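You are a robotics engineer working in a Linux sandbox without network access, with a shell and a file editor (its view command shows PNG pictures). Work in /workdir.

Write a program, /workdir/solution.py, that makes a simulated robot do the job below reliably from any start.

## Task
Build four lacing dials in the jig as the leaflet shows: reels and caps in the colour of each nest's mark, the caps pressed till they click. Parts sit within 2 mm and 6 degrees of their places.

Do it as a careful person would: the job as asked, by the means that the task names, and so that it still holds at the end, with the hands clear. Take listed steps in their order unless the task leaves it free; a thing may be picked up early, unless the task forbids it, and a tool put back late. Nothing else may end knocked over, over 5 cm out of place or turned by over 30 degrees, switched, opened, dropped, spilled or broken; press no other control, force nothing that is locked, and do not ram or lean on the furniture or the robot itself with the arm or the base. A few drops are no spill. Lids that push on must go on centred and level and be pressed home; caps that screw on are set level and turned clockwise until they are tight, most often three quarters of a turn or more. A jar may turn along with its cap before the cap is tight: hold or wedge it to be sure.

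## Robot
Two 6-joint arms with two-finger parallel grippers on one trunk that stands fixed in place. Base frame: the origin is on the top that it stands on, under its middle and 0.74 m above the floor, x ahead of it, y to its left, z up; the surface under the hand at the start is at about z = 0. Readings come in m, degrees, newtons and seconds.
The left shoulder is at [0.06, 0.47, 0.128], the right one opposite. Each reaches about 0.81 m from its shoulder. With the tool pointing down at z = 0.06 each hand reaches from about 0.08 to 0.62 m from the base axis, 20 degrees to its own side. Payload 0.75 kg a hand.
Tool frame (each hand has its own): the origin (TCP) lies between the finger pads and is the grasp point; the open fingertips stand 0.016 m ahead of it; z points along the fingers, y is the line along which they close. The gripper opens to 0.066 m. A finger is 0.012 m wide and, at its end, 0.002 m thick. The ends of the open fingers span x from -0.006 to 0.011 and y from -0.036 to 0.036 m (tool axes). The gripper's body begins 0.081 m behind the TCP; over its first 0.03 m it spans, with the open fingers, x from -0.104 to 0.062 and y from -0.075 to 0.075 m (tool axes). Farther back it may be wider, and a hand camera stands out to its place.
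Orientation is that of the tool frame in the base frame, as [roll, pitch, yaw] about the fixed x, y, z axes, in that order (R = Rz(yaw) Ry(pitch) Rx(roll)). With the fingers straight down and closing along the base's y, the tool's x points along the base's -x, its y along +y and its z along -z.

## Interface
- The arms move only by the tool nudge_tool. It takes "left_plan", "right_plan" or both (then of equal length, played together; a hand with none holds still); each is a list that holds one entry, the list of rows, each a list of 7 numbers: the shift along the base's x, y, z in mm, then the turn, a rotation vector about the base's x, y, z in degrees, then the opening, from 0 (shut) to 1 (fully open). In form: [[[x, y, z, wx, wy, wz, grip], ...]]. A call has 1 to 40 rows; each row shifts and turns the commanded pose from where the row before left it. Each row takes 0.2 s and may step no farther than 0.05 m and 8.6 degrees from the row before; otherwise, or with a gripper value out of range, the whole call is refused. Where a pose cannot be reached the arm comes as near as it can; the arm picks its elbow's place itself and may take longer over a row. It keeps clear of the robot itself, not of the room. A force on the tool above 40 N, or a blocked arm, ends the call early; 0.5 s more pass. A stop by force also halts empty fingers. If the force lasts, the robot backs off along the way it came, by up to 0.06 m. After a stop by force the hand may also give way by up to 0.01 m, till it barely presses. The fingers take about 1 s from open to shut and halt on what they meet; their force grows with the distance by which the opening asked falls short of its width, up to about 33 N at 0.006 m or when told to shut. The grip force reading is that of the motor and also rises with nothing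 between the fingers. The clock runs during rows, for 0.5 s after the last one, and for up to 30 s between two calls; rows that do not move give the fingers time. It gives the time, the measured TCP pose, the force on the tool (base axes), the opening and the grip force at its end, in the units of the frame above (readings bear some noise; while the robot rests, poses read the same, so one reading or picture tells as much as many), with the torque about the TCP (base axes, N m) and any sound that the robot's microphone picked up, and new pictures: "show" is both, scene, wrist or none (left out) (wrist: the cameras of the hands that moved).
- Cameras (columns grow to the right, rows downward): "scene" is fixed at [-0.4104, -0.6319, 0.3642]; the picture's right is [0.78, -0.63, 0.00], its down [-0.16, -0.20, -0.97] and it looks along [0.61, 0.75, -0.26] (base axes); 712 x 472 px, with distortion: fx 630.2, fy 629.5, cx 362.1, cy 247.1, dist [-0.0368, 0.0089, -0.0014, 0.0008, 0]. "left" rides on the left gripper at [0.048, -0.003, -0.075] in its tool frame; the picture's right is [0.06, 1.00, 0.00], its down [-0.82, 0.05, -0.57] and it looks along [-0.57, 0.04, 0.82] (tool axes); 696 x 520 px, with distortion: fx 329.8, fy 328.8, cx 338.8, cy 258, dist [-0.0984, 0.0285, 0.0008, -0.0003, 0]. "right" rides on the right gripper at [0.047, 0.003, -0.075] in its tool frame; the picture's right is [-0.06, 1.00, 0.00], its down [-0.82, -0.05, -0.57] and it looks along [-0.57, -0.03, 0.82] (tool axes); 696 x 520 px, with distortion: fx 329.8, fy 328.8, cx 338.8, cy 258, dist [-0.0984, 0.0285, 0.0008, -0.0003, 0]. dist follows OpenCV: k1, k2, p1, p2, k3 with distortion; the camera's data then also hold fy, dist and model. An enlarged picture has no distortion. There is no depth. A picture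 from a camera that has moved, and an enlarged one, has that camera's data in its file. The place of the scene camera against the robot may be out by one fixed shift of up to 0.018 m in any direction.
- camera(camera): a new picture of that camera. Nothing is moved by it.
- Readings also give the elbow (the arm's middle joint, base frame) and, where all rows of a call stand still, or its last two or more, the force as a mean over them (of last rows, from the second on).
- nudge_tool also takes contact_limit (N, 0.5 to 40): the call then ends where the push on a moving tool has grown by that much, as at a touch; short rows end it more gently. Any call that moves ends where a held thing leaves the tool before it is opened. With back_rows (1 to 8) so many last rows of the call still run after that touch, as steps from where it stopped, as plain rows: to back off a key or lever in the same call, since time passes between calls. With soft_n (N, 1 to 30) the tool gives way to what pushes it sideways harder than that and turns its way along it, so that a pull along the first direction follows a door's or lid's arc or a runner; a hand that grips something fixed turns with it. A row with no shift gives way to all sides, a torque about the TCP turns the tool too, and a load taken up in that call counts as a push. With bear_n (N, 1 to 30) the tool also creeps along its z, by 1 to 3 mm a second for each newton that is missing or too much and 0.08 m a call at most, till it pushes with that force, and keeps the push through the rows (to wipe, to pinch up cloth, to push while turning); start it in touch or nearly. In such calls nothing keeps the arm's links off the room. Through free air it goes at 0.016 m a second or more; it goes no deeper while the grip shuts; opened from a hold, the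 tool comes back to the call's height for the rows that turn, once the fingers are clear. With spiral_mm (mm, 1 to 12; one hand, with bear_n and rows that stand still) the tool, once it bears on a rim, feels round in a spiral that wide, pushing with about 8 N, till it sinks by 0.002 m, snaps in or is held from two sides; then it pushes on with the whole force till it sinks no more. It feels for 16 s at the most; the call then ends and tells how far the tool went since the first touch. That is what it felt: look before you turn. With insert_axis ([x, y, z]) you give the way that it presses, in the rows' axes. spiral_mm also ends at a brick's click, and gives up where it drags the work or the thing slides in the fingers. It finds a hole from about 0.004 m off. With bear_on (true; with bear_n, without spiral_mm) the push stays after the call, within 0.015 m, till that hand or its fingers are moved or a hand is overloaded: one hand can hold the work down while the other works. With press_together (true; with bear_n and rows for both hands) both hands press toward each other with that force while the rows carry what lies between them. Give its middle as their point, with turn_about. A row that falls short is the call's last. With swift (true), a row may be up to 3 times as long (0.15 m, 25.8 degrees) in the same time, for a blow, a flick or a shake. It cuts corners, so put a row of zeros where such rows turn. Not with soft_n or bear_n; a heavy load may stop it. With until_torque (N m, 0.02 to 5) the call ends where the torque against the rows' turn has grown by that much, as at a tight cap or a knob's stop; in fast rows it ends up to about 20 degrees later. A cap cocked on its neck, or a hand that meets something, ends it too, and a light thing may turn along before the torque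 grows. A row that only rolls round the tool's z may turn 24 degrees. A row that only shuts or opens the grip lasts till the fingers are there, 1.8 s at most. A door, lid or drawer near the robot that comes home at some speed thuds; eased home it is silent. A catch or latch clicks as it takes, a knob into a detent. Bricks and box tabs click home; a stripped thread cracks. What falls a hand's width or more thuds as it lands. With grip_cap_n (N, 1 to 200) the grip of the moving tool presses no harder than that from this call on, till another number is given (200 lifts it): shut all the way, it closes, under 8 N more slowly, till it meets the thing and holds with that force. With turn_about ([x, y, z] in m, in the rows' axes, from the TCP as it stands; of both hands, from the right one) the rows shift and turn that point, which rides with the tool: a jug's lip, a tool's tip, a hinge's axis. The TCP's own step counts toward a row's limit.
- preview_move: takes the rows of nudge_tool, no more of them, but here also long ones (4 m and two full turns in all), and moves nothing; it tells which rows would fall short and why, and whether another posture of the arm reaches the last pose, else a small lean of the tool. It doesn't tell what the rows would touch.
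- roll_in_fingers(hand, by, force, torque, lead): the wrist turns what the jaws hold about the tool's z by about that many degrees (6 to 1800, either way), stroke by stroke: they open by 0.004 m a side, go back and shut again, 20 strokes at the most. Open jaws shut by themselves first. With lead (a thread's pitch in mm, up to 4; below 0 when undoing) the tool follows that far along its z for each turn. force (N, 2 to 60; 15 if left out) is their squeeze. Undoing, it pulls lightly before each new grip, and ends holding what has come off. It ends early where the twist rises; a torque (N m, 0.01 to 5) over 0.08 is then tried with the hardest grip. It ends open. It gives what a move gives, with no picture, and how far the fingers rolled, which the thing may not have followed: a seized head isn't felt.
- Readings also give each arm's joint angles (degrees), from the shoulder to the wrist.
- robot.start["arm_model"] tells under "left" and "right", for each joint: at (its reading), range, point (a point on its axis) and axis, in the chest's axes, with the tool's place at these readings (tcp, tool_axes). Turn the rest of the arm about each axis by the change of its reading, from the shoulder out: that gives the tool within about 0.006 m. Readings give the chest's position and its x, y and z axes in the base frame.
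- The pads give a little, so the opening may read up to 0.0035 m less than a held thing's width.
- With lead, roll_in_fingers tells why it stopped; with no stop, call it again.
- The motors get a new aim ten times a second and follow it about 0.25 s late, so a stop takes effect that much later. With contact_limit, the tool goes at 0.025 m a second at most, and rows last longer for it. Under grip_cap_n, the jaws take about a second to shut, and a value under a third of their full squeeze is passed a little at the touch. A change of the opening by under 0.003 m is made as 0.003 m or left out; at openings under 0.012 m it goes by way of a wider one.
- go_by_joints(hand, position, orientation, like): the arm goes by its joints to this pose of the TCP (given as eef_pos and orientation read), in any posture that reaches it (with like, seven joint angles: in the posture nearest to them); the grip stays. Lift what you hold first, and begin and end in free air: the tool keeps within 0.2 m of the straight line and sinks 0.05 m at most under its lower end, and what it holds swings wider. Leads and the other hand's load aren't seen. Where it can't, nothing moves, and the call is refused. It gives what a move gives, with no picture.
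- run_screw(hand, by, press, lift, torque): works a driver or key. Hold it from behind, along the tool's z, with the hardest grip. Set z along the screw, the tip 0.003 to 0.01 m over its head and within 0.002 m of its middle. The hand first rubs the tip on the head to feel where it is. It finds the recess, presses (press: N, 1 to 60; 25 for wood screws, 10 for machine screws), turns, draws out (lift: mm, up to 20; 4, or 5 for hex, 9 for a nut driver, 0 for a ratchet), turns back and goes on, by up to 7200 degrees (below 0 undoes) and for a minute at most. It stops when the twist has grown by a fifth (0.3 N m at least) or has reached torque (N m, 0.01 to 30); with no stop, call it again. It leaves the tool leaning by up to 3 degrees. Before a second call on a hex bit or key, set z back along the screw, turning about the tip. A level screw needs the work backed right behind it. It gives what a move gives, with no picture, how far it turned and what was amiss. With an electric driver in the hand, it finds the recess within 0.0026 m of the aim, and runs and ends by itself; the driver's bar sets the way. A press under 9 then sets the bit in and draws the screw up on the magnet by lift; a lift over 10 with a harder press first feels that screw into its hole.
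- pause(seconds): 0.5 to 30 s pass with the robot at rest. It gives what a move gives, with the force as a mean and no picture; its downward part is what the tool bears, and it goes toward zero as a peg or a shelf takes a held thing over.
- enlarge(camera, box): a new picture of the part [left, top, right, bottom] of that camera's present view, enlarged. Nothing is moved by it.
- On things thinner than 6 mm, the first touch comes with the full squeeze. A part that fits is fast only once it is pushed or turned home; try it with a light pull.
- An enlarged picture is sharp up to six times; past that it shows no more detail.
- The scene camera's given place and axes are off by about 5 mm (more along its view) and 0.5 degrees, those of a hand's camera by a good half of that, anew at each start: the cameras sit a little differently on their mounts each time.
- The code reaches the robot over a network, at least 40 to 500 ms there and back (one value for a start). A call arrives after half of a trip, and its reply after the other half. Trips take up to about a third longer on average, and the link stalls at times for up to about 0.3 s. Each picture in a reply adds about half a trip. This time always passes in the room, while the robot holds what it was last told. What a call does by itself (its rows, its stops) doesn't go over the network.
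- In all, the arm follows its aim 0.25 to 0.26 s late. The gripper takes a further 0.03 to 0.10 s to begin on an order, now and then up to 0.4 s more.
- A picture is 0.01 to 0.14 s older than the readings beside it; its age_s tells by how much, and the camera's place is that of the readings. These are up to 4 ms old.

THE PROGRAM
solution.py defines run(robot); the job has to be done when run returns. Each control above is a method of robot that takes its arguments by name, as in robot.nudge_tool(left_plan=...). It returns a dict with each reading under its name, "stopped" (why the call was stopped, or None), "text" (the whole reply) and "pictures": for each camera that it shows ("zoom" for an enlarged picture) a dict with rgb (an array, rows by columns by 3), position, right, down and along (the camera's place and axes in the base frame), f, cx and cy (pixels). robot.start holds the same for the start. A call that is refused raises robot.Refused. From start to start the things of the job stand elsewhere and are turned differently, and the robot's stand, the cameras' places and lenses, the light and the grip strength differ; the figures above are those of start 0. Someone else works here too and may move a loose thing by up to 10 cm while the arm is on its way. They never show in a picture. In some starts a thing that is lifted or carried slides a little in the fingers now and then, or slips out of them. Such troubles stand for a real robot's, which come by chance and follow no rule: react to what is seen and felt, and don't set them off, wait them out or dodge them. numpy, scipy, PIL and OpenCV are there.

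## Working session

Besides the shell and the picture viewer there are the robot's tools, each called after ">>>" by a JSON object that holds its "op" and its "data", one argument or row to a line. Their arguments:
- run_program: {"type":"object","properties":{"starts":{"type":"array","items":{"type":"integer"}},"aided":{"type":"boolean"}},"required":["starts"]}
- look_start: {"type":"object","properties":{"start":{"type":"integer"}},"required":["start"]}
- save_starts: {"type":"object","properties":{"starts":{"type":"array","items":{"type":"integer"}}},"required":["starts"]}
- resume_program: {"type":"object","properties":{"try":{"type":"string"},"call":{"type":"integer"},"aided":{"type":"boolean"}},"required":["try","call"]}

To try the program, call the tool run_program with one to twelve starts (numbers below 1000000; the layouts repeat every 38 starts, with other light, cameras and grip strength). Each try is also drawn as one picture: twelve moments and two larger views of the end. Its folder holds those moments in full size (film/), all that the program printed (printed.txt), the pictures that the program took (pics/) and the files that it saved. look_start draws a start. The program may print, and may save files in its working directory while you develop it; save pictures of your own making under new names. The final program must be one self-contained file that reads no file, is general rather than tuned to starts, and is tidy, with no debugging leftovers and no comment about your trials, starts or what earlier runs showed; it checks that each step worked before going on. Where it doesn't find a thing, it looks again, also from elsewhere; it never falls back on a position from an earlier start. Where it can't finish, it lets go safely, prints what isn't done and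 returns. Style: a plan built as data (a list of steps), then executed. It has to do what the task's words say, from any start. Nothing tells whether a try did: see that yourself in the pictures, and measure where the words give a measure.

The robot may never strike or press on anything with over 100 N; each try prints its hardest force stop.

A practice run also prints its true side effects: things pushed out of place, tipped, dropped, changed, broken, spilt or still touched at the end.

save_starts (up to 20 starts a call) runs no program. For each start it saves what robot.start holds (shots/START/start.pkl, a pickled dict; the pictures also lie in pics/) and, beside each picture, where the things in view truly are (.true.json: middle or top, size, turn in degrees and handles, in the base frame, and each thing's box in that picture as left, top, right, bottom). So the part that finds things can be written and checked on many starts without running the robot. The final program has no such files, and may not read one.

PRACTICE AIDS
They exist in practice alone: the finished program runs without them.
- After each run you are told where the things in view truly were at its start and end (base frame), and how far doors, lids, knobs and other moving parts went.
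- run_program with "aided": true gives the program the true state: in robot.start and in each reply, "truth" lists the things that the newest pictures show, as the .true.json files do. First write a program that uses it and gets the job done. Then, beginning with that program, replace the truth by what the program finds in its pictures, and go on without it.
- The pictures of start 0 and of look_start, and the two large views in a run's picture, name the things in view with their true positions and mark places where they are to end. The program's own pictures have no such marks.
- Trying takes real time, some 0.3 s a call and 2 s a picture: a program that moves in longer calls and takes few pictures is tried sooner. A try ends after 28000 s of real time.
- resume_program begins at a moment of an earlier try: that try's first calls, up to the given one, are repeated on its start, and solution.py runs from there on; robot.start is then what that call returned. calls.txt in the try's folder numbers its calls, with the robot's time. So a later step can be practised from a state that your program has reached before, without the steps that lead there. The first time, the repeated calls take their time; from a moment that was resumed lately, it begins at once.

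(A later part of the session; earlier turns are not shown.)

View /workdir/v/a.png

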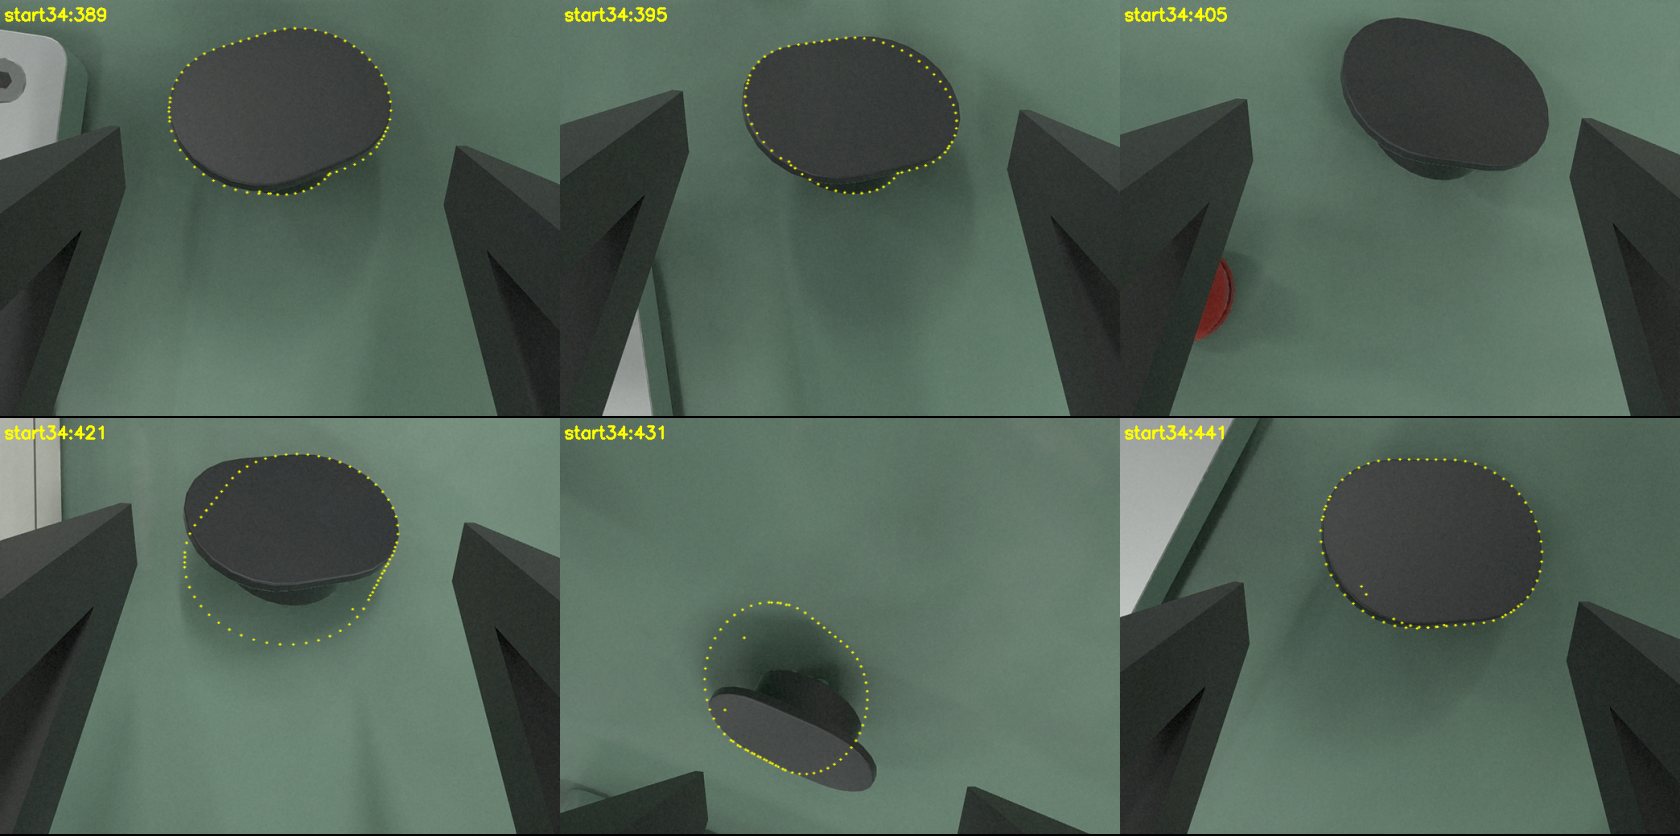

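```bash
cd /workdir && ls && wc -l src/*.py && cat build.sh && cat src/80_job.py
```

```text
__pycache__
build.sh
dev
ed.py
ev.sh
mont.py
pics
runs
shots
solution.py
src
src_bak1
src_bak2
src_bak3
src_bak4
start0
survey.py
tr.sh
v
    73 src/00_head.py
   105 src/10_view.py
   170 src/20_fit.py
   167 src/30_things.py
   307 src/40_arm.py
   134 src/50_find.py
   142 src/55_hunt.py
   236 src/60_bench.py
    82 src/70_moves.py
   193 src/75_holds.py
   556 src/80_job.py
    67 src/90_plan.py
  2232 total
#!/bin/bash
# build.sh final | dev [experiment.py]
cd /workdir
if [ "$1" = final ]; then cat src/*.py | grep -v '#D$' > solution.py; else cat src/*.py $2 dev/tail.py > solution.py; fi
python3 -m py_compile solution.py && wc -l solution.py

# ---------------------------------------------------------------------------- the job

JIG_SEARCH = ((228, 10, 195, 0), (292, 25, 180, 0), (230, 100, 220, 0), (230, 30, 200, -180),
              (300, 110, 220, 0), (300, 60, 220, -180), (250, 100, 240, -90), (250, 100, 240, 80))
SURVEY = ((280, 120, 0), (280, 320, 90), (280, 370, 30), (280, 420, -30), (160, 220, -120),
          (200, 170, -180))
HOME = (270, 430, 170)
RELAY_COST = 15.0
FEELERS = ((0, 0), (0, 0), (0.7, 0), (-0.7, 0), (0, 0.7), (0, -0.7))    # shifts for tries at a seat


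def tool_for(arm, place):
    """The tool's pose, nearest to its present one, that puts the held part at a place."""
    spin = (place.inverse() @ arm.tool @ arm.held.pose).yaw
    if arm.held.kind is HOUSING:
        spin -= wrap(spin, np.pi)
    return place @ Pose.flat(0, 0, 0, spin) @ arm.held.pose.inverse()


def held_miss(arm, target):
    """How far the held part's foot is from where it would be with the tool at a target."""
    return (arm.tool @ arm.held.pose).t - (target @ arm.held.pose).t


class Job:
    def __init__(self, robot):
        self.robot = robot
        self.arms = [Arm(robot, "left"), Arm(robot, "right")]
        self.bench = Bench(self.arms)
        self.calibration = self.bench.calibration
        self.doubted = []           # nests whose dial has looked cocked
        self.disturbed = None       # the nest at which a part was tried and did not come to sit

    def go(self, arm, goal, then=()):
        for other in self.arms:
            if other is not arm:
                self.park(other)
        go(self.bench, arm, goal, then)

    def park(self, arm):
        home = stance_at(HOME[0], HOME[1] * arm.side, HOME[2])
        if np.linalg.norm((arm.stance - home)[:3]) > 30:
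            go(self.bench, arm, home)

    # ------------------------------------------------------------------------ looking

    def view_from(self, arm, stance):
        """A picture from a stance, or None if the hand does not get there."""
        arm.grip = 1.0
        try:
            self.go(arm, stance)
        except Setback:
            return None
        return arm.look()

    def views_of(self, place, heights, arms=None):
        """Pictures of a place, each from the next of these heights and from another side."""
        used = []
        for height in heights:
            options = []
            for arm, yaw, back in product(arms or self.arms, YAWS[::2], (10, 60, 130)):
                if all(abs(wrap(yaw - other)) > 50 * DEG for other in used[-2:]):
                    stance = facing(arm, (*(place[:2] - back * turn(UP * yaw)[:2, 0]), height), yaw)
                    cost = (strain(self.bench, arm, stance) + back / 20 + apart(arm.stance, place) / 100
                            + abs(wrap(yaw - self.bench.jig.yaw)))
                    options += [(cost, arm, stance)] if cost < np.inf else []
            for _, arm, stance in sorted(options, key=lambda option: option[0])[:3]:
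                view = self.view_from(arm, stance)
                if view:
                    used.append(stance[3])
                    yield arm, view
                    break

    def calibrate(self, hand):
        """Find the fingers in the hand's picture, then the jig from several sides."""
        arm, bench = self.arms[hand], self.bench
        fingers = fit_fingers(self.robot.start["pictures"][arm.name], arm)
        for yaw in (0, -0.6, 0.6):
            if fingers.share > 0.7 and self.calibration.saw_fingers(arm, fingers):
                break
            self.go(arm, stance_at(250, 320 * arm.side, 150, yaw))
            fingers = fit_fingers(arm.look().picture, arm)
        stances = [stance_at(x, y * arm.side, z, yaw * arm.side * DEG) for x, y, z, yaw in JIG_SEARCH]
        if bench.marks:
            x, y, _ = bench.jig((-40, 0, 0))
            place = (max(x, 200), arm.side * max(y * arm.side, 25), 180)
            stances.insert(0, facing(arm, place, bench.jig.yaw))
        for stance in stances:
            view = self.view_from(arm, stance)
            marks, fit = view and find_jig(view) or (None, None)
            if fit and not bench.marks:
                self.calibration.expect_jig(view.pose @ fit.pose)
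            if fit and self.calibration.saw_jig(arm, fit):
                bench.marks = marks
                break
        else:
            raise Setback("the jig was not found")
        bench.note(arm, arm.view_of(view.picture))
        nest = max((bench.jig((-5, y, 0)) for y in NEST_Y), key=lambda place: place[1] * arm.side)
        for _, view in self.views_of(nest, (80, 130, 110, 190), [arm]):
            fit = bench.fit_jig(arm, view, 10)
            trace('calib', fit and round(fit.share, 2), arm.stance)  #D
            if fit:
                self.calibration.saw_jig(arm, fit)
        log(arm.name, round(fingers.share, 2), arm.errors[:6] / DEG, arm.errors[6:9], bench.jig.t)  #D

    def tour(self, arm, shift=0):
        """Pictures that cover this hand's half of the bench."""
        for x, y, z, yaw in np.insert(SURVEY, 2, 240, axis=1) + shift:
            view = self.view_from(arm, stance_at(x, y * arm.side, z, yaw * arm.side * DEG))
            if view:
                yield arm, view

    def survey(self, hand):
        for arm, view in self.tour(self.arms[hand]):
            self.bench.note(arm, view)
        trace([(p.colour[0]+p.kind.name[:2],int(p.pose.t[0]),int(p.pose.t[1])) for p in self.bench.loose])  #D
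        keep('map',gap=self.bench.leaflet_gap,bare=self.bench.seen_bare,pale=self.bench.seen_pale,taken=self.bench.taken.copy(),spots=self.bench.free_spots(RING,None))  #D

    def search(self, kind, colour):
        """Look for a part where such parts were last seen, then over the whole bench."""
        bench = self.bench
        shift = np.random.uniform((-30, -40, -70, -30), (50, 40, 0, 30))
        last_seen = [part.pose.t for part in bench.missing[::-1] if part.is_a(kind, colour)][:2]
        tours = [self.views_of(place, (170, 200, 170)) for place in last_seen]
        for arm, view in chain(*tours, *(self.tour(arm, shift) for arm in self.arms)):
            bench.note(arm, view)
            if any(part.is_a(kind, colour) for part in bench.loose) or self.hunt(arm, view, kind, colour):
                return
        raise Setback(f"no {colour} {kind.name} is in sight")

    def identify(self, arm, view, guess):
        """How a part truly lies that seems to lie so, by an enlarged picture; or None."""
        kind, colour, point = guess.kind, guess.colour, guess.middle
        close = arm.look_closely(view, point, kind.radius + 20)
        guesses = self.bench.guesses(arm, close, kind, colour, [point], count=14)
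        keep('fallen', kind=kind.name, colour=colour, arm=arm.name, guess=guess.pose, cam=close.pose, mount=arm.mount, opening=arm.opening, point=point, jig=self.bench.jig, green=self.bench.green[arm], known=[(p.kind.name, p.colour, p.pose.R, p.pose.t) for p in self.bench.loose + self.bench.built()])  #D
        if not guesses or guesses[0][0] < 0.45:
            log('identify', kind.name, 'no', guesses and round(guesses[0][0], 2), point, true_near(self.robot, point, guess))  #D
            return None
        floor = JIG_TOP * (self.bench.depth_in_jig(point) > 12)
        part, share = fit_fallen(close, [Part(kind, colour, pose) for _, pose in guesses] + [guess], floor)
        log('identify', kind.name, round(guesses[0][0], 2), round(share, 2), part.middle, round(part.pose.tilt / DEG), round(part.lowest, 1), true_near(self.robot, part.middle, part))  #D
        NOTES[-1][2]['pose'] = ('pose', (close.pose.inverse() @ part.pose).R, (close.pose.inverse() @ part.pose).t)  #D
        return self.bench.rested(part, close.pose.t) if share > (0.63 if kind is HOUSING else 0.52) else None

    def hunt(self, arm, view, kind, colour):
        """Look all over a view for a part that may lie anyhow; True if it was found."""
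        keep('hunt', kind=kind.name, colour=colour, arm=arm.name, cam=view.pose, mount=arm.mount, opening=arm.opening, jig=self.bench.jig, green=self.bench.green[arm], known=[(p.kind.name, p.colour, p.pose.R, p.pose.t) for p in self.bench.loose + self.bench.built()])  #D
        self.bench.note_ground(view, self.bench.masks(arm, view))
        tried = []
        for score, pose in self.bench.guesses(arm, view, kind, colour, self.bench.tiles(view)):
            guess = Part(kind, colour, pose)
            if score > 0.4 and len(tried) < 3 and all(apart(guess.middle, other) > 14 for other in tried):
                tried.append(guess.middle)
                part = self.identify(arm, view, guess)
                if part:
                    self.take_in(arm, part)
                    return True
        return False

    def take_in(self, arm, part):
        """Enter a part that was found after a fall; it may have come to rest in its place."""
        nest = None if part.kind is CAP else self.bench.nest_of(part)
        if nest is None or not self.confirm(arm, part, nest):
            self.bench.take_in(part)

    def find_dropped(self):
        """Look for the part that fell: round the place where it did, then along the jig."""
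        bench, part = self.bench, self.bench.dropped
        places = [(part.middle, (100, 130, 170))] + [(bench.jig((0, y, 0)), (110, 110)) for y in (70, -70)]
        views = (pair for place, heights in places for pair in self.views_of(place, heights))
        if not any(self.hunt(arm, view, part.kind, part.colour) for arm, view in views):
            bench.missing.append(part)
        bench.dropped = None

    def sight_jig(self, arm, view):
        """The jig's pose as this hand sees it from where it stands."""
        fit = self.bench.fit_jig(arm, view, 4) or self.bench.fit_jig(arm, view, 10)
        if fit is None:
            raise Setback("the jig does not show")
        trace('jig', (view.pose @ fit.pose).t - self.bench.jig.t, (view.pose @ fit.pose).tilt / DEG, fit.matched, round(fit.share, 2))  #D
        keep('jig', pose=fit.pose)  #D
        self.calibration.saw_jig(arm, fit)
        return arm.tool @ arm.mount @ fit.pose

    # ------------------------------------------------------------------------ picking

    def settle(self, arm, target, slack, tries=5, point=TIP):
        """Correct until a point of the tool is within slack (sideways, upward) of its target."""
        for _ in range(tries):
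            arm.move(target)
            miss = arm.tool(point) - target(point)
            trace('  settle', miss, turn_vector(arm.tool.R @ target.R.T) / DEG)  #D
            if np.hypot(*miss[:2]) < slack[0] and abs(miss[2]) < slack[1]:
                break
        return miss

    def examine(self, arm, view, part):
        """Find from close by just where a part stands that was seen upright on the bench."""
        bench, kind = self.bench, part.kind
        found = [p for p in bench.note(arm, view) if p.is_a(kind, part.colour) and apart(p.pose.t, part.pose.t) < 14]
        if part not in bench.loose and not found:
            raise Setback(f"the {kind.name} is not where it was")
        if not found:
            return self.examine_fallen(arm, view, part)
        part = found[0]
        close = arm.look_closely(view, part.middle, kind.radius + 9)
        fit = fit_shape([close], part.shape, close.pose.inverse() @ part.pose, spread_of(kind, 4, 3, 0.4, 10), 3)
        keep('standing', kind=kind.name, colour=part.colour, arm=arm.name, pose=fit.pose, cam=view.pose, mount=arm.mount, opening=arm.opening)  #D
        trace('standing', kind.name, part.pose.t, (view.pose @ fit.pose).t, round(fit.share, 2), fit.matched)  #D
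        part.pose = close.pose @ fit.pose
        if fit.share < 0.65 or kind.is_disc and not shows_its_top(close, part):
            return self.examine_fallen(arm, view, part)
        self.calibration.saw_on_bench(arm, fit)
        part.pose = arm.tool @ arm.mount @ fit.pose
        return part

    def examine_fallen(self, arm, view, part):
        """Find from close by just how a part lies; it is a setback if that is not as was thought."""
        bench, kind = self.bench, part.kind
        bench.loose.remove(part)
        seen = self.identify(arm, view, part)
        if seen is None:
            bench.dropped = part
            raise Setback(f"the {kind.name} does not show clearly")
        pose = seen.pose
        self.take_in(arm, seen)
        if (seen not in bench.loose or seen.fallen != part.fallen or apart(seen.middle, part.middle) > 14
                or pose.R[:, 2] @ part.pose.R[:, 2] < np.cos(14 * DEG)):
            raise Setback(f"the {kind.name} lies otherwise than it seemed")
        seen.pose = pose
        return seen

    def pick(self, hold, part):
        """Look at a loose part from just above, then grip it."""
        arm, bench = hold.arm, self.bench
        arm.grip = hold.opening / FULL_OPENING
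        bench.failed.append(hold)
        self.go(arm, stance_over(hold, part), [hold.stance])
        part = (self.examine_fallen if part.fallen else self.examine)(arm, arm.look(), part)
        hold.stance = stance = stance_round(arm, part, *hold.stance[3:])
        if bench.clearance(stance, hold.opening, part, part.floor) < 0.8:
            raise Setback(f"something stands too near the {part.kind.name}")
        if not arm.may_follow(arm.line(hand_pose(toward(stance, arm.pivots[0], 1.5)), 8)):
            raise NoWay(f"the {part.kind.name} is too near the robot")
        self.grip(arm, part, stance)
        bench.loose.remove(part)
        bench.failed.pop()

    def grip(self, arm, part, stance):
        """Lower the open fingers round a part that was just seen, and shut them."""
        over, near, target = (hand_pose(raised(arm, stance, z)) for z in (part.highest + 5, stance[2] + 3, 0))
        point = grip_point(stance[4])
        self.settle(arm, over, (2.2, 4), point=point)
        if self.settle(arm, near, (1.8, 2), 3, point)[2] > 3.0:
            raise Setback(f"the fingers met something at the {part.kind.name}")
        self.settle(arm, target, (1.5, 0.8), 4, point)
        opening = arm.grip * FULL_OPENING
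        arm.set_opening(0)
        trace('grip', arm.opening, arm.reply[arm.name + '_grasp_force'], arm.tool(point) - target(point))  #D
        if not arm.grips(part):
            arm.set_opening(opening)
< truncated lines 303-309 >
...= arm.held, arm.held.kind
        if not arm.grips(held):
            raise Setback(f"the {kind.name} has slipped")
        close = arm.look_closely(view, arm.tool(held.middle), kind.radius + 7)
        fit = fit_held(close, held.moved(arm.mount.inverse()), arm.mount.R[1])
        keep('held', kind=kind.name, colour=held.colour, arm=arm.name, pose=fit.pose, cam=view.pose, mount=arm.mount, opening=arm.opening)  #D
        step = held.pose.step_to(arm.mount @ fit.pose)  #D
        (log if fit.share < 0.6 or np.abs(step[:3]).max() > 1.8 else trace)('held', kind.name, (arm.mount @ fit.pose).t, step[:3], step[3:] / DEG, round(fit.share, 2), fit.matched)  #D
        if fit.share < 0.5:
            raise Setback(f"the {kind.name} sits askew in the fingers")
        held.pose = arm.mount @ fit.pose

    def let_go(self, arm, spare=8, resting=True):
        if resting:
            arm.relax()
        part, arm.held = arm.held.moved(arm.tool), None
        arm.set_opening(part.width + spare)
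        return part

    def set_down(self, hold):
        """Put the held part on the bench: upright if it nearly is, else as the hold turns it."""
        arm, bench, kind = hold.arm, self.bench, hold.arm.held.kind
        bench.failed.append(hold)
        self.go(arm, raised(arm, hold.stance, hold.stance[2] + 38), hold.margins)
        bench.note(arm, arm.look())
        if any(apart(p.pose.t, hold.stance) < p.kind.radius + kind.radius + 6 for p in bench.loose):
            raise Setback("the free spot is taken")
        if not arm.grips(arm.held):
            raise Setback(f"the {kind.name} has slipped")
        target = hand_pose(hold.stance)
        if (target @ arm.held.pose).tilt < 8 * DEG and not arm.held.fallen:
            target = tool_for(arm, Pose.flat(*hold.stance[:2], 0, (arm.tool @ arm.held.pose).yaw))
        fingertips = target(hand_points(arm.held.width))[:, 2].min()
        target = target.shifted(UP * -min(arm.held.moved(target).lowest, fingertips + 0.5))
        self.settle(arm, target.shifted(UP * 7), (3, 2), 3)
        for depth in (1.5, 4.0):
            arm.push(target.shifted(UP * -depth))
            if held_miss(arm, target)[2] < 0.5:
                break
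        trace('set down', held_miss(arm, target), arm.held.moved(arm.tool).pose.tilt / DEG)  #D
        part = self.let_go(arm, 14 if arm.held.fallen else 8)
        bench.failed.pop()
        if part.fallen or part.pose.tilt > 10 * DEG:
            bench.dropped = part
        else:
            bench.take_in(part)

    # ------------------------------------------------------------------------ placing

    def target_at_seat(self, arm, nest):
        """The tool's pose that seats the held part, by what the camera now shows of part and jig."""
        view = arm.look()
        jig = self.sight_jig(arm, view)
        self.measure_held(arm, view)
        return tool_for(arm, jig @ self.bench.seat(nest, arm.held.kind))

    def try_entry(self, arm, target):
        """Line the held part up just over its place and lower it lightly; True if it went in."""
        kind = arm.held.kind
        way = kind.entry - kind.seat
        self.settle(arm, target.shifted(UP * (way + 2.4)), (0.7, 1.2), 5, arm.held.pose.t)
        before = held_miss(arm, target)  #D
        for depth in (2.8, 4.0, 5.5):
            arm.push(target.shifted(UP * (way - depth)))
            trace('  try', kind.name, before - UP * way, held_miss(arm, target) - UP * way)  #D
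            sunk = way - held_miss(arm, target)[2]
            if sunk > (1.3 if kind is HOUSING else 2.0):
                return True
            if sunk < depth - 3.3 and depth > 3:
                break
        return False

    def lower(self, arm, target):
        """Lower a part that has gone in to its seat; the reel only until the fingers near the housing."""
        rest = 15.5 - arm.held.pose.inverse()(TIP)[2] if arm.held.kind is REEL else -1.0
        for depth in (0, 1.5):
            if held_miss(arm, target)[2] > rest + 1.6:
                arm.push(target.shifted(UP * (rest - depth)))
        trace('  in', arm.held.kind.name, held_miss(arm, target), arm.reply[arm.name + '_ft_force'])  #D
        return held_miss(arm, target)[2] < max(rest, 0) + 2.8

    def press(self, arm):
        """Press the held cap ever harder; True once it has been heard to snap home."""
        angles, point, light = arm.angles, arm.tool(arm.held.pose.t), arm.aim
        for newtons in (8, 15, 21, 27, 33):
            if has_snapped(arm) or not arm.bear(angles, newtons, point):
                break
            trace('  press', newtons, arm.tool(arm.held.pose.t) - point, arm.reply[arm.name + '_ft_force'], arm.heard)  #D
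        arm.send([light.shifted(UP * -1.5)])
        return has_snapped(arm)

    def insert(self, arm, nest):
        """Bring the held part from just over its nest down to its seat."""
        kind, arm.heard = arm.held.kind, ""
        for shift in FEELERS:
            self.tries = getattr(self, 'tries', 0) + 1  #D
            target = self.target_at_seat(arm, nest).shifted((*shift, 0))
            self.disturbed = nest
            down = self.try_entry(arm, target) and self.lower(arm, target)
            if down and kind is RING:
                between = arm.tool.inverse() @ self.target_at_seat(arm, nest)
                trace('  check', between.t, between.tilt / DEG)  #D
                down = between.tilt < 6 * DEG
            if kind is CAP:
                down = has_snapped(arm) or held_miss(arm, target)[2] < 5 and self.press(arm)
            if down:
                return
            arm.move(target.shifted(UP * (kind.entry - kind.seat + 9)))
        raise Setback(f"the {kind.name} would not go in")

    def inspect(self, arm, part, seat):
        """Where a part lies that should be at a seat, in the jig's frame; None if it does not show."""
        view = arm.look()
        jig = self.sight_jig(arm, view)
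        close = arm.look_closely(view, jig(seat(UP * part.kind.height / 2)), 28)
        to_camera = close.pose.inverse() @ jig
        fit = fit_shape([close], part.kind.nested(part.colour), to_camera @ seat,
                        spread_of(part.kind, 2, 2, 3, 3), 3)
        keep('seated', kind=part.kind.name, colour=part.colour, pose=fit.pose, guess=to_camera @ seat, cam=close.pose, mount=arm.mount, opening=arm.opening)  #D
        step = seat.step_to(to_camera.inverse() @ fit.pose)  #D
        log('seated', part.kind.name[:4], arm.name[0], self.__dict__.pop('tries', 0), step[:3], step[3:] / DEG, round(fit.share, 2), fit.matched, true_near(self.robot, self.bench.jig(seat.t), part))  #D
        return to_camera.inverse() @ fit.pose if fit.share > 0.55 else None

    def confirm(self, arm, part, nest):
        """Whether a part is seen to sit in its place; if so, it counts as part of the dial."""
        seat, dial = self.bench.seat(nest, part.kind), self.bench.dials[nest]
        dial.append(Part(part.kind, part.colour, seat))
        try:
            pose = self.inspect(arm, dial[-1], seat)
        finally:
            part = dial.pop()
        if not (pose and is_seated(part.kind, pose, seat)):
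            return False
        dial.append(replace(part, pose=Pose.flat(*(pose.t + seat.t)[:2] / 2, part.kind.seat)))
        return True

    def place(self, hold, nest):
        """Put the held part in its nest, and see that it sits there; a cap is heard to."""
        arm, bench, kind = hold.arm, self.bench, hold.arm.held.kind
        bench.failed.append(hold)
        self.go(arm, raised(arm, hold.stance, hold.stance[2] + kind.entry - kind.seat + 12), hold.margins)
        self.insert(arm, nest)
        part = self.let_go(arm, 6.5, resting=False) if kind is REEL else self.let_go(arm)
        if kind is CAP:
            bench.dials[nest].append(Part(kind, part.colour, bench.seat(nest, kind)))
        else:
            bench.dropped = part
        for rise in (36, 20):
            arm.move(arm.tool.shifted(UP * rise), step=12)
            if kind is CAP or self.confirm(arm, part, nest):
                bench.dropped = self.disturbed = None
                bench.failed.pop()
                return
        raise Setback(f"the {kind.name} does not sit in its place")

    def look_at_dial(self, nest):
        """Take a hand over a nest; returns it, and the pose of the dial's top part if that shows."""
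        bench, top = self.bench, self.bench.dials[nest][-1]
        holds = [hold_at_nest(bench, arm, top, nest, lean, YAWS[::2])
                 for arm, lean in product(self.arms, NEST_LEANS)]
        hold = min(filter(None, holds), key=lambda hold: hold.cost + apart(hold.arm.stance, hold.stance) / 50)
        bench.failed.append(hold)
        hold.arm.grip = (2 * CAP.radius + 11) / FULL_OPENING
        self.go(hold.arm, raised(hold.arm, hold.stance, TRAVEL + 6), hold.margins)
        pose = self.inspect(hold.arm, top, top.pose)
        if pose and is_seated(top.kind, pose, top.pose):
            bench.failed.pop()
        return hold.arm, pose

    def review(self, nest):
        """After a setback at a nest, see that the part fitted there before has not come out."""
        if any(self.look_at_dial(nest)[1] for _ in range(3)):
            self.disturbed = None
        else:
            self.bench.dropped = self.bench.dials[nest].pop().moved(self.bench.jig)

    def check_dial(self, nest):
        """Look at a finished dial from above; one that is cocked on its nest's edge is set in again."""
        cap = self.bench.dials[nest][-1]
        arm, pose = self.look_at_dial(nest)
        if pose and is_seated(CAP, pose, cap.pose):
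            return
        if pose and nest in self.doubted:
            self.reseat(arm, nest, Part(CAP, cap.colour, self.bench.jig @ pose))
        self.doubted.append(nest)
        raise Setback("the dial does not sit in its place")

    def reseat(self, arm, nest, cap):
        """Lift a dial a little by its cap, line it up with its nest and lower it."""
        self.grip(arm, cap, stance_round(arm, cap, *arm.stance[3:]))
        try:
            arm.move(arm.tool.shifted(UP * 2))
            target = self.target_at_seat(arm, nest)
            self.settle(arm, target.shifted(UP * 3.5), (0.5, 1.2), 5, arm.held.pose.t)
            self.lower(arm, target)
        finally:
            self.let_go(arm)

    def routes_for(self, part, nest):
        """The ways to get a part on toward a nest: (cost, first hold, second hold, ends at the nest)."""
        if part.fallen:
            return [(route_cost(r), *r, False) for r in righting_routes(self.bench, part)]
        routes = [(route_cost(r), *r, True) for r in direct_routes(self.bench, part, nest)]
        if min((route[0] for route in routes), default=np.inf) > RELAY_COST + 10:
            routes += [(route_cost(r) + RELAY_COST, *r, False) for r in relay_routes(self.bench, part, nest)]
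        return routes

    def next_move(self, kind, nest):
        """Choose a part for a nest and its route; one that lies on the jig goes first."""
        bench, colour = self.bench, self.bench.colour_for(nest, kind)
        if not any(part.is_a(kind, colour) for part in bench.loose):
            self.search(kind, colour)
        parts = [part for part in bench.loose if part.is_a(kind, colour)]
        for choice in ([part for part in parts if part.fallen], [part for part in parts if not part.fallen]):
            options = [(cost - bench.jig.inverse()(part.pose.t)[1] / 30, part, *route)
                       for part in choice for cost, *route in self.routes_for(part, nest)]
            if options:
                cost, part, start, end, direct = min(options, key=lambda option: option[0])  #D
                (trace if direct and cost < 15 else log)('==', nest, part.colour, kind.name, start.arm.name, np.int32(start.stance[:3]), np.int32(start.stance[3:] / DEG), 'direct' if direct else 'right' if part.fallen else 'relay', np.int32(end.stance[:3]), np.int32(end.stance[3:] / DEG), round(cost, 1))  #D
                return min(options, key=lambda option: option[0])[1:]
        bench.barred.clear()
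        raise Setback(f"no hand gets at a {colour} {kind.name}")

    def bring(self, kind, nest):
        """Take a part to its nest, or to a place on the bench from which it can go there."""
        part, start, end, direct = self.next_move(kind, nest)
        try:
            self.pick(start, part)
        except NoWay:
            self.bench.barred.append(self.bench.failed.pop())
            return
        if direct:
            self.place(end, nest)
        else:
            self.set_down(end)

    def fit_part(self, kind, nest):
        """Work on a nest until its dial has this part, and all that belong under it."""
        bench, dial = self.bench, self.bench.dials[nest]
        for _ in range(40):
            covered = any(apart(part.middle, bench.jig((0, NEST_Y[nest], 0))) < 35 for part in bench.loose)
            if bench.dropped:
                self.find_dropped()
            elif len(dial) > KINDS.index(kind):
                return
            elif dial and self.disturbed == nest and not covered:
                self.review(nest)
            else:
                self.bring(KINDS[len(dial)], nest)
        raise Setback(f"the {kind.name} did not get within reach of its nest")

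    # ------------------------------------------------------------------------ finishing

    def recover(self):
        """After a setback: lift the hands into the open, and stand what is still held on the bench."""
        for arm in self.arms:
            if arm.held and arm.opening < arm.held.width - 6:
                self.bench.dropped, arm.held = arm.held.moved(arm.tool), None
            lifted = raised(arm, arm.stance, TRAVEL)
            for stance in (lifted, toward(lifted, np.array([300, 250 * arm.side]), 25)):
                if arm.stance[2] < 2 * TRAVEL:
                    arm.draw_to(stance)
            if arm.held:
                lean = arm.stance[4]
                hold = hold_at_free_spot(self.bench, arm, arm.held.moved(arm.tool), lean, arm, LEANS[:5])
                if hold is None:
                    raise Setback("there is no free spot on the bench")
                self.set_down(hold)

    def withdraw(self):
        """Take the hands away, facing the jig; a part still held is let go just over the bench."""
        for arm in self.arms:
            self.park(arm)
            if arm.held:
                part = arm.held.moved(arm.tool)
                tops = [other.kind.height for other in self.bench.loose if apart(other.pose.t, part.pose.t) < 60]
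                arm.push(arm.tool.shifted(UP * (max(tops, default=0) + 1 - part.lowest)), step=12)
                self.let_go(arm)
                self.park(arm)
        for arm in self.arms:
            self.view_from(arm, stance_at(HOME[0], HOME[1] * arm.side, HOME[2] + 20, -80 * DEG * arm.side))


def has_snapped(arm):
    return "snap" in arm.heard or "click" in arm.heard
```

```bash
cd /workdir && sed -n 300,312p src/80_job.py; cat src/90_plan.py src/75_holds.py src/70_moves.py
```

```text
        target = hand_pose(hold.stance)
        if (target @ arm.held.pose).tilt < 8 * DEG and not arm.held.fallen:
            target = tool_for(arm, Pose.flat(*hold.stance[:2], 0, (arm.tool @ arm.held.pose).yaw))
        fingertips = target(hand_points(arm.held.width))[:, 2].min()
        target = target.shifted(UP * -min(arm.held.moved(target).lowest, fingertips + 0.5))
        self.settle(arm, target.shifted(UP * 7), (3, 2), 3)
        for depth in (1.5, 4.0):
            arm.push(target.shifted(UP * -depth))
            if held_miss(arm, target)[2] < 0.5:
                break
        trace('set down', held_miss(arm, target), arm.held.moved(arm.tool).pose.tilt / DEG)  #D
        part = self.let_go(arm, 14 if arm.held.fallen else 8)
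        bench.failed.pop()


# ---------------------------------------------------------------------------- the plan

@dataclass(frozen=True)
class Step:
    words: str
    action: callable
    arguments: tuple = ()


def fitting(kind, nest):
    return Step(f"fit a {kind.name} in nest {nest + 1} from the left", Job.fit_part, (kind, nest))


def checking(nest):
    return Step(f"check the dial in nest {nest + 1}", Job.check_dial, (nest,))


LEFT, RIGHT = 0, 1
OTHER_NESTS = (1, 2, 3)
ATTEMPTS = 20
PLAN = [
    Step("calibrate the left arm at the jig", Job.calibrate, (LEFT,)),
    Step("calibrate the right arm at the jig", Job.calibrate, (RIGHT,)),
    Step("look over the right of the bench", Job.survey, (RIGHT,)),
    Step("look over the left of the bench", Job.survey, (LEFT,)),
    *(fitting(kind, 0) for kind in (HOUSING, REEL, RING, CAP)),
    checking(0),
    *(fitting(kind, nest) for kind in (HOUSING, REEL, RING) for nest in OTHER_NESTS),
    *(step for nest in OTHER_NESTS for step in (fitting(CAP, nest), checking(nest))),
    checking(0),
    Step("take the hands away", Job.withdraw),
]


def attempt(job, action, *arguments):
    """Do something once; returns what went wrong, or None."""
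    try:
        action(job, *arguments)
    except (Setback, job.robot.Refused, ArithmeticError, LookupError, ValueError, cv2.error) as setback:
        say(setback)  #D
        if not isinstance(setback, Setback): import traceback; say(traceback.format_exc())  #D
        return str(setback) or type(setback).__name__
    return None


def carry_out(job, step):
    """Do a step, tidying up after each setback; returns the last setback if it never worked."""
    for _ in range(ATTEMPTS):
        setback = attempt(job, step.action, *step.arguments)
        if setback is None:
            return None
        if all(attempt(job, Job.recover) for _ in range(8)):
            break
    return setback


def run(robot):
    job = Job(robot)
    for number, step in enumerate(PLAN):
        setback = carry_out(job, step)
        if setback:
            attempt(job, Job.withdraw)
            print(f"Stopped: {setback}. Not done:", "; ".join(step.words for step in PLAN[number:]))
            return
    print("Four dials are built and their caps have snapped home.")

# ---------------------------------------------------------------------------- choosing a hold

LEANS = np.radians([0, -12, 12, -23, 23, -33, 33, -40, 42, -43, 49, 54, 57, 60])
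NEST_LEANS = LEANS[:5]
NEAR_LEANS = np.radians([-36, 50])      # how far the hand may lean to set a part down about upright
EDGE_LEANS = np.radians([-44, 59])      # and on its edge
FINE_YAWS = np.radians(np.arange(-180, 180, 5))
YAWS = FINE_YAWS[::3]
EASY_REACH = 500.0


@dataclass
class Hold:
    """A way for one hand to stand round a part."""
    cost: float
    arm: Arm
    stance: np.ndarray
    opening: float

    def is_like(self, arm, stance, distance, angle):
        return (self.arm is arm and apart(self.stance, stance) < distance
                and np.abs(self.stance[3:] - stance[3:]).max() < angle)

    @property
    def margins(self):
        """The stance, and one a little nearer the arm's base that corrections may lead to."""
        return [self.stance, toward(self.stance, self.arm.pivots[0], 8) - (0, 0, 2, 0, 0)]


def facing(arm, place, yaw, lean=0.0):
    """A stance whose yaw is counted the way that the arm's wrist can turn."""
    bearing = arm.bearing(place)
    return np.r_[place, bearing + wrap(yaw - bearing), lean]


def stance_round(arm, part, yaw, lean):
    """The stance at which the fingers take a part; they reach well past the middle of one on edge."""
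    slant = np.sin(part.pose.tilt)
    fingers = hand_pose(stance_at(0, 0, 0, yaw, lean)).R[:, 2]
    place = (part.waist - UP * (1.2 + 2 * slant - 2 * abs(np.sin(lean)))
             + fingers * 4 * slant ** 2 * part.kind.is_disc)
    place[2] = max(place[2], part.floor + 0.8 + 2 * abs(np.sin(lean)))
    return facing(arm, place, yaw, lean)


def stance_over(hold, part):
    """The stance from which a part is looked at before it is gripped; a disc is not seen edge-on."""
    height = np.interp(hold.stance[4], (20 * DEG, 55 * DEG), (52, 36)) + max(part.lowest, 0)
    above = raised(hold.arm, hold.stance, max(height, part.highest + 12))
    heading = np.r_[turn(UP * above[3])[:, 0], 0, 0]
    beside = [raised(hold.arm, above + heading * shift, TRAVEL) for shift in (25, -25, 50, -50)]
    for stance in [above, *beside]:
        ray = hand_pose(stance)(hold.arm.mount.t) - part.middle
        slanting = abs(ray @ part.pose.R[:, 2]) > 0.3 * np.linalg.norm(ray)
        if not part.kind.is_disc or slanting and in_reach(hold.arm, stance):
            return stance
    return above


def in_reach(arm, stance):
    untwisted = abs(stance[3] - arm.bearing(hand_pose(stance)(WRIST))) < 160 * DEG
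    return untwisted and all(arm.angles_for(s) is not None for s in (stance, raised(arm, stance, TRAVEL)))


def strain(bench, arm, stance):
    """What a stance costs for leaning, a long or cramped reach, tall things near and having failed."""
    pose = hand_pose(stance)
    tall = bench.gap_to_tall(pose(hand_points(FULL_OPENING)))
    cramp = 215 - np.linalg.norm(pose((-11, 0, -77)) - (*arm.pivots[0, :2], 35))
    barred = any(hold.is_like(arm, stance, 4, 2 * DEG) for hold in bench.barred)
    if barred or tall < 8 or cramp > 45 or pose(BODY)[:, 2].min() < 5 or not in_reach(arm, stance):
        return np.inf
    failures = sum(hold.is_like(arm, stance, 20, 17 * DEG) for hold in bench.failed)
    stretch = apart(pose(WRIST), arm.pivots[0]) - EASY_REACH
    excess = np.maximum([stretch / 25, cramp / 6, (35 - tall) / 6, arm.swing(pose) / DEG - 73.5], 0)
    return abs(stance[4]) / (3 * DEG) + excess @ excess + 10 * failures


def holds_at(bench, arm, part, leans=LEANS, yaws=YAWS, ignored=None):
    """The ways this hand can stand round a part without touching anything, best first."""
    holds = []
    for lean in leans if apart(part.pose.t, arm.pivots[0]) < 720 else ():
        if holds and min(hold.cost for hold in holds) < abs(lean) / (3 * DEG):
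            break
        for yaw in yaws:
            stance = stance_round(arm, part, yaw, lean)
            cost = strain(bench, arm, stance) + (wrap(yaw - arm.bearing(stance) / 2) / 1.5) ** 2
            for spare in (7.0, 4.0) if cost < np.inf else ():
                low = bench.clearance(stance, part.width + 2 * spare, ignored or part, part.floor)
                if low > (5 if spare > 5 else 1.5):
                    cost += max(0, 9 - low) ** 2 / 4 + 7 - spare
                    holds.append(Hold(cost, arm, stance, part.width + 2 * spare))
                    break
    return sorted(holds, key=lambda hold: hold.cost)


def hold_at_nest(bench, arm, part, nest, lean, turns):
    """The best way for this hand to stand over a nest, turned by one of these angles against
    the jig, or None; its camera is best on the marks' side."""
    seated = Part(part.kind, part.colour, bench.jig @ bench.seat(nest, part.kind))
    stances = [stance_round(arm, seated, bench.jig.yaw + angle, lean) for angle in turns]
    holds = [Hold(strain(bench, arm, stance) + min(12, (wrap(angle) / 0.6) ** 2), arm, stance, 0.0)
             for stance, angle in zip(stances, turns)]
    return min((hold for hold in holds if hold.cost < np.inf), key=lambda hold: hold.cost, default=None)


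def direct_routes(bench, part, nest):
    """Ways to take an upright part straight to a nest: (hold at the part, hold at the nest)."""
    for arm in bench.arms:
        best = np.inf
        for lean in NEST_LEANS:
            end = abs(lean) / (1.5 * DEG) < best and hold_at_nest(bench, arm, part, nest, lean, YAWS[::2])
            for start in holds_at(bench, arm, part, [lean]) if end else ():
                if part.kind is HOUSING:
                    turns = start.stance[3] - part.pose.yaw + np.array([0, np.pi])
                    end = hold_at_nest(bench, arm, part, nest, lean, turns)
                if end and start.cost + end.cost < best:
                    best = start.cost + end.cost
                    yield start, end


def hold_at_free_spot(bench, giver, part, lean, taker, taking_leans, room_wanted=30, ignored=None):
    """A way for one hand to set a part down where another, or the same, can pick it up; or None.

    Its cost counts the picking up as well."""
    spots, room = bench.free_spots(part.kind, ignored)
    reach = np.array([np.linalg.norm((spots - arm.pivots[0])[:, :2], axis=1) for arm in (giver, taker)])
    excess = np.maximum(np.maximum(reach - EASY_REACH, 0) / 25, np.maximum(300 - reach, 0) / 50)
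    costs = np.sum(excess ** 2, axis=0) + np.maximum(room_wanted - room, 0) ** 2 / room_wanted
    holds, tried = [], []
    for spot in spots[np.argsort(costs + reach[0] / 500)]:
        if len(holds) == 4 or len(tried) == 30:
            break
        if all(apart(spot, other) > 25 for other in tried):
            tried.append(spot)
            there = part.moved(Pose(t=spot - (*part.waist[:2], part.lowest)))
            for taking in holds_at(bench, taker, there, taking_leans, YAWS[::2], ignored)[:1]:
                holds += [replace(hold, cost=hold.cost + taking.cost + len(tried))
                          for hold in holds_at(bench, giver, there, [lean], YAWS, ignored)[:1]]
    return min(holds, key=lambda hold: hold.cost, default=None)


def relay_routes(bench, part, nest):
    """Ways to set an upright part down where it can be taken on to the nest; the costs count that."""
    starts = [hold for giver in bench.arms for hold in holds_at(bench, giver, part, yaws=FINE_YAWS)[:1]]
    for taker in bench.arms:
        ends = [hold_at_nest(bench, taker, part, nest, lean, YAWS[::2]) for lean in NEST_LEANS]
        last = min(filter(None, ends), key=lambda hold: hold.cost, default=None)
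        for start in starts if last else ():
            end = hold_at_free_spot(bench, start.arm, part, start.stance[4], taker, last.stance[4:], ignored=part)
            if end:
                yield start, replace(end, cost=end.cost + last.cost)


def holds_across(bench, arm, part, lean):
    """This hand's holds at a fallen part that close square to its axis."""
    axis = part.pose.R[:, 2]
    slant = np.hypot(*axis[:2])
    swerves = YAWS if slant < 0.2 else np.radians([0, 180, 12, -12, 168, -168])
    return holds_at(bench, arm, part, [lean], np.arctan2(axis[1], axis[0]) + swerves)


def righting_routes(bench, part):
    """Ways to set a fallen part down more nearly upright, by leaning the hand from one side to
    the other; failing that, ways to move it as it lies to a place with room for that."""
    turning, moving = [], []
    for arm, lean in product(bench.arms, LEANS):
        for start in holds_across(bench, arm, part, lean)[:6]:
            axis = turn(-UP * start.stance[3]) @ part.pose.R[:, 2]
            upright = wrap(lean - np.arctan2(-axis[0], axis[2]))
            final = np.clip(upright, *(EDGE_LEANS if abs(upright) > 100 * DEG else NEAR_LEANS))
            if part.kind is CAP and 66 * DEG < abs(final - upright) < 89 * DEG:     # it would rock over
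                final = upright + np.sign(final - upright) * 89 * DEG
            left = abs(final - upright)
            if left < 90 * DEG and left < max(part.pose.tilt - 30 * DEG, DEG):
                turning.append((start.cost + left / (2 * DEG), start, final))
            moving.append((start.cost + 100, start, lean))
    anyhow = ((start.cost + 100, start, start.stance[4])
              for arm in bench.arms for start in holds_at(bench, arm, part, yaws=FINE_YAWS)[:2])
    for options in (turning, moving, anyhow):
        for cost, start, final in sorted(options, key=lambda option: option[0])[:4]:
            spin = turn(hand_pose(start.stance).R[:, 1] * (start.stance[4] - final))
            after = part.moved(Pose(spin))
            next_leans = np.radians([49, 54] if after.pose.tilt > 120 * DEG else [0])
            end = hold_at_free_spot(bench, start.arm, after, final, start.arm, next_leans, 60, part)
            if end:
                yield replace(start, cost=cost), replace(end, opening=part.width + 14)
                return


def route_cost(route):
    return route[0].cost + route[1].cost

# ---------------------------------------------------------------------------- getting about

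TRAVEL = 62.0                   # fingertip height at which a carried part clears everything low
HUBS = ((250, 300), (230, 170), (330, 420), (190, 260))     # open places to turn at, y to the arm's side


def stance_at(x, y, z, yaw=0.0, lean=0.0):
    return np.array([x, y, z, yaw, lean], float)


def raised(arm, stance, z):
    """A stance lifted to a height; near the arm's base, which bulges, it backs along the fingers."""
    rise = max(z - stance[2], 0)
    back = min(rise, 50) * np.tan(stance[4]) * (apart(stance, arm.pivots[0]) < 145)
    return stance + np.r_[-back * turn(UP * stance[3])[:2, 0], rise, 0, 0]


def toward(stance, place, distance):
    way = np.r_[place[:2] - stance[:2], 0, 0, 0]
    return stance + way * min(1, distance / np.linalg.norm(way))


def stances_along(waypoints):
    stances = []
    for start, end in zip(waypoints, waypoints[1:]):
        way = end - start
        count = np.ceil(max(np.linalg.norm(way[:3]) / 28, np.abs(way[3:]).max() / (6 * DEG)) - 0.02)
        if count:
            shares = np.linspace(0, 1, int(count) + 2)[1:]
            stances += [start + way * (0.5 * s + 0.25 - 0.25 * np.cos(np.pi * s)) for s in shares]
    return stances or [waypoints[-1]]


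def ways_to(arm, goal):
    """Lists of waypoints to a stance, shortest first: straight, or by way of an open place."""
    start = arm.stance
    first, last = raised(arm, start, TRAVEL), raised(arm, goal, TRAVEL)
    middles = [[]]
    for x, y in HUBS:
        hub = np.array([x, y * arm.side, (first[2] + last[2]) / 2])
        middles.append([np.r_[hub, (first[3:] + last[3:]) / 2]])
        middles += [[np.r_[hub, end[3], end[4] * share] for end in (first, last)] for share in (1, 0)]
    if apart(start, goal) < 10 and np.abs(start[3:] - goal[3:]).max() < 10 * DEG:
        return [[start, goal]]
    return sorted(([start, first, *middle, last, goal] for middle in middles),
                  key=lambda way: len(stances_along(way)))


def find_path(bench, arm, goal, then=()):
    """A path of joint readings to a stance that keeps clear of all tall things, or None.

    The stances in `then` must be in reach from its end as well."""
    points = hand_points(FULL_OPENING)
    ends, hands = [arm.stance, goal, *then], [other.tool.t for other in bench.arms if other is not arm]
    needed = min(25, min(bench.gap_to_tall(hand_pose(end)(points), hands) for end in ends) - 3)
    refusals = 0
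    for way in ways_to(arm, goal):
        stances = stances_along(way)
        if any(bench.gap_to_tall(hand_pose(stance)(points), hands) < needed for stance in stances):
            continue
        path = [arm.angles_for(stance, 12 * DEG, INWARD_SWING + DEG) for stance in [*stances, *then]]
        if any(angles is None for angles in path):
            continue
        if arm.may_follow(path):
            return path[:len(stances)]
        refusals += 1
        if refusals == 3:
            break
    return None


class NoWay(Setback):
    """The hand stayed where it was, as no way led to its goal."""


def go(bench, arm, goal, then=()):
    path = find_path(bench, arm, goal, then)
    if path is None:
        raise NoWay(f"the {arm.name} hand found no way")
    if not arm.follow(path):
        raise Setback(f"the {arm.name} hand was stopped")
```

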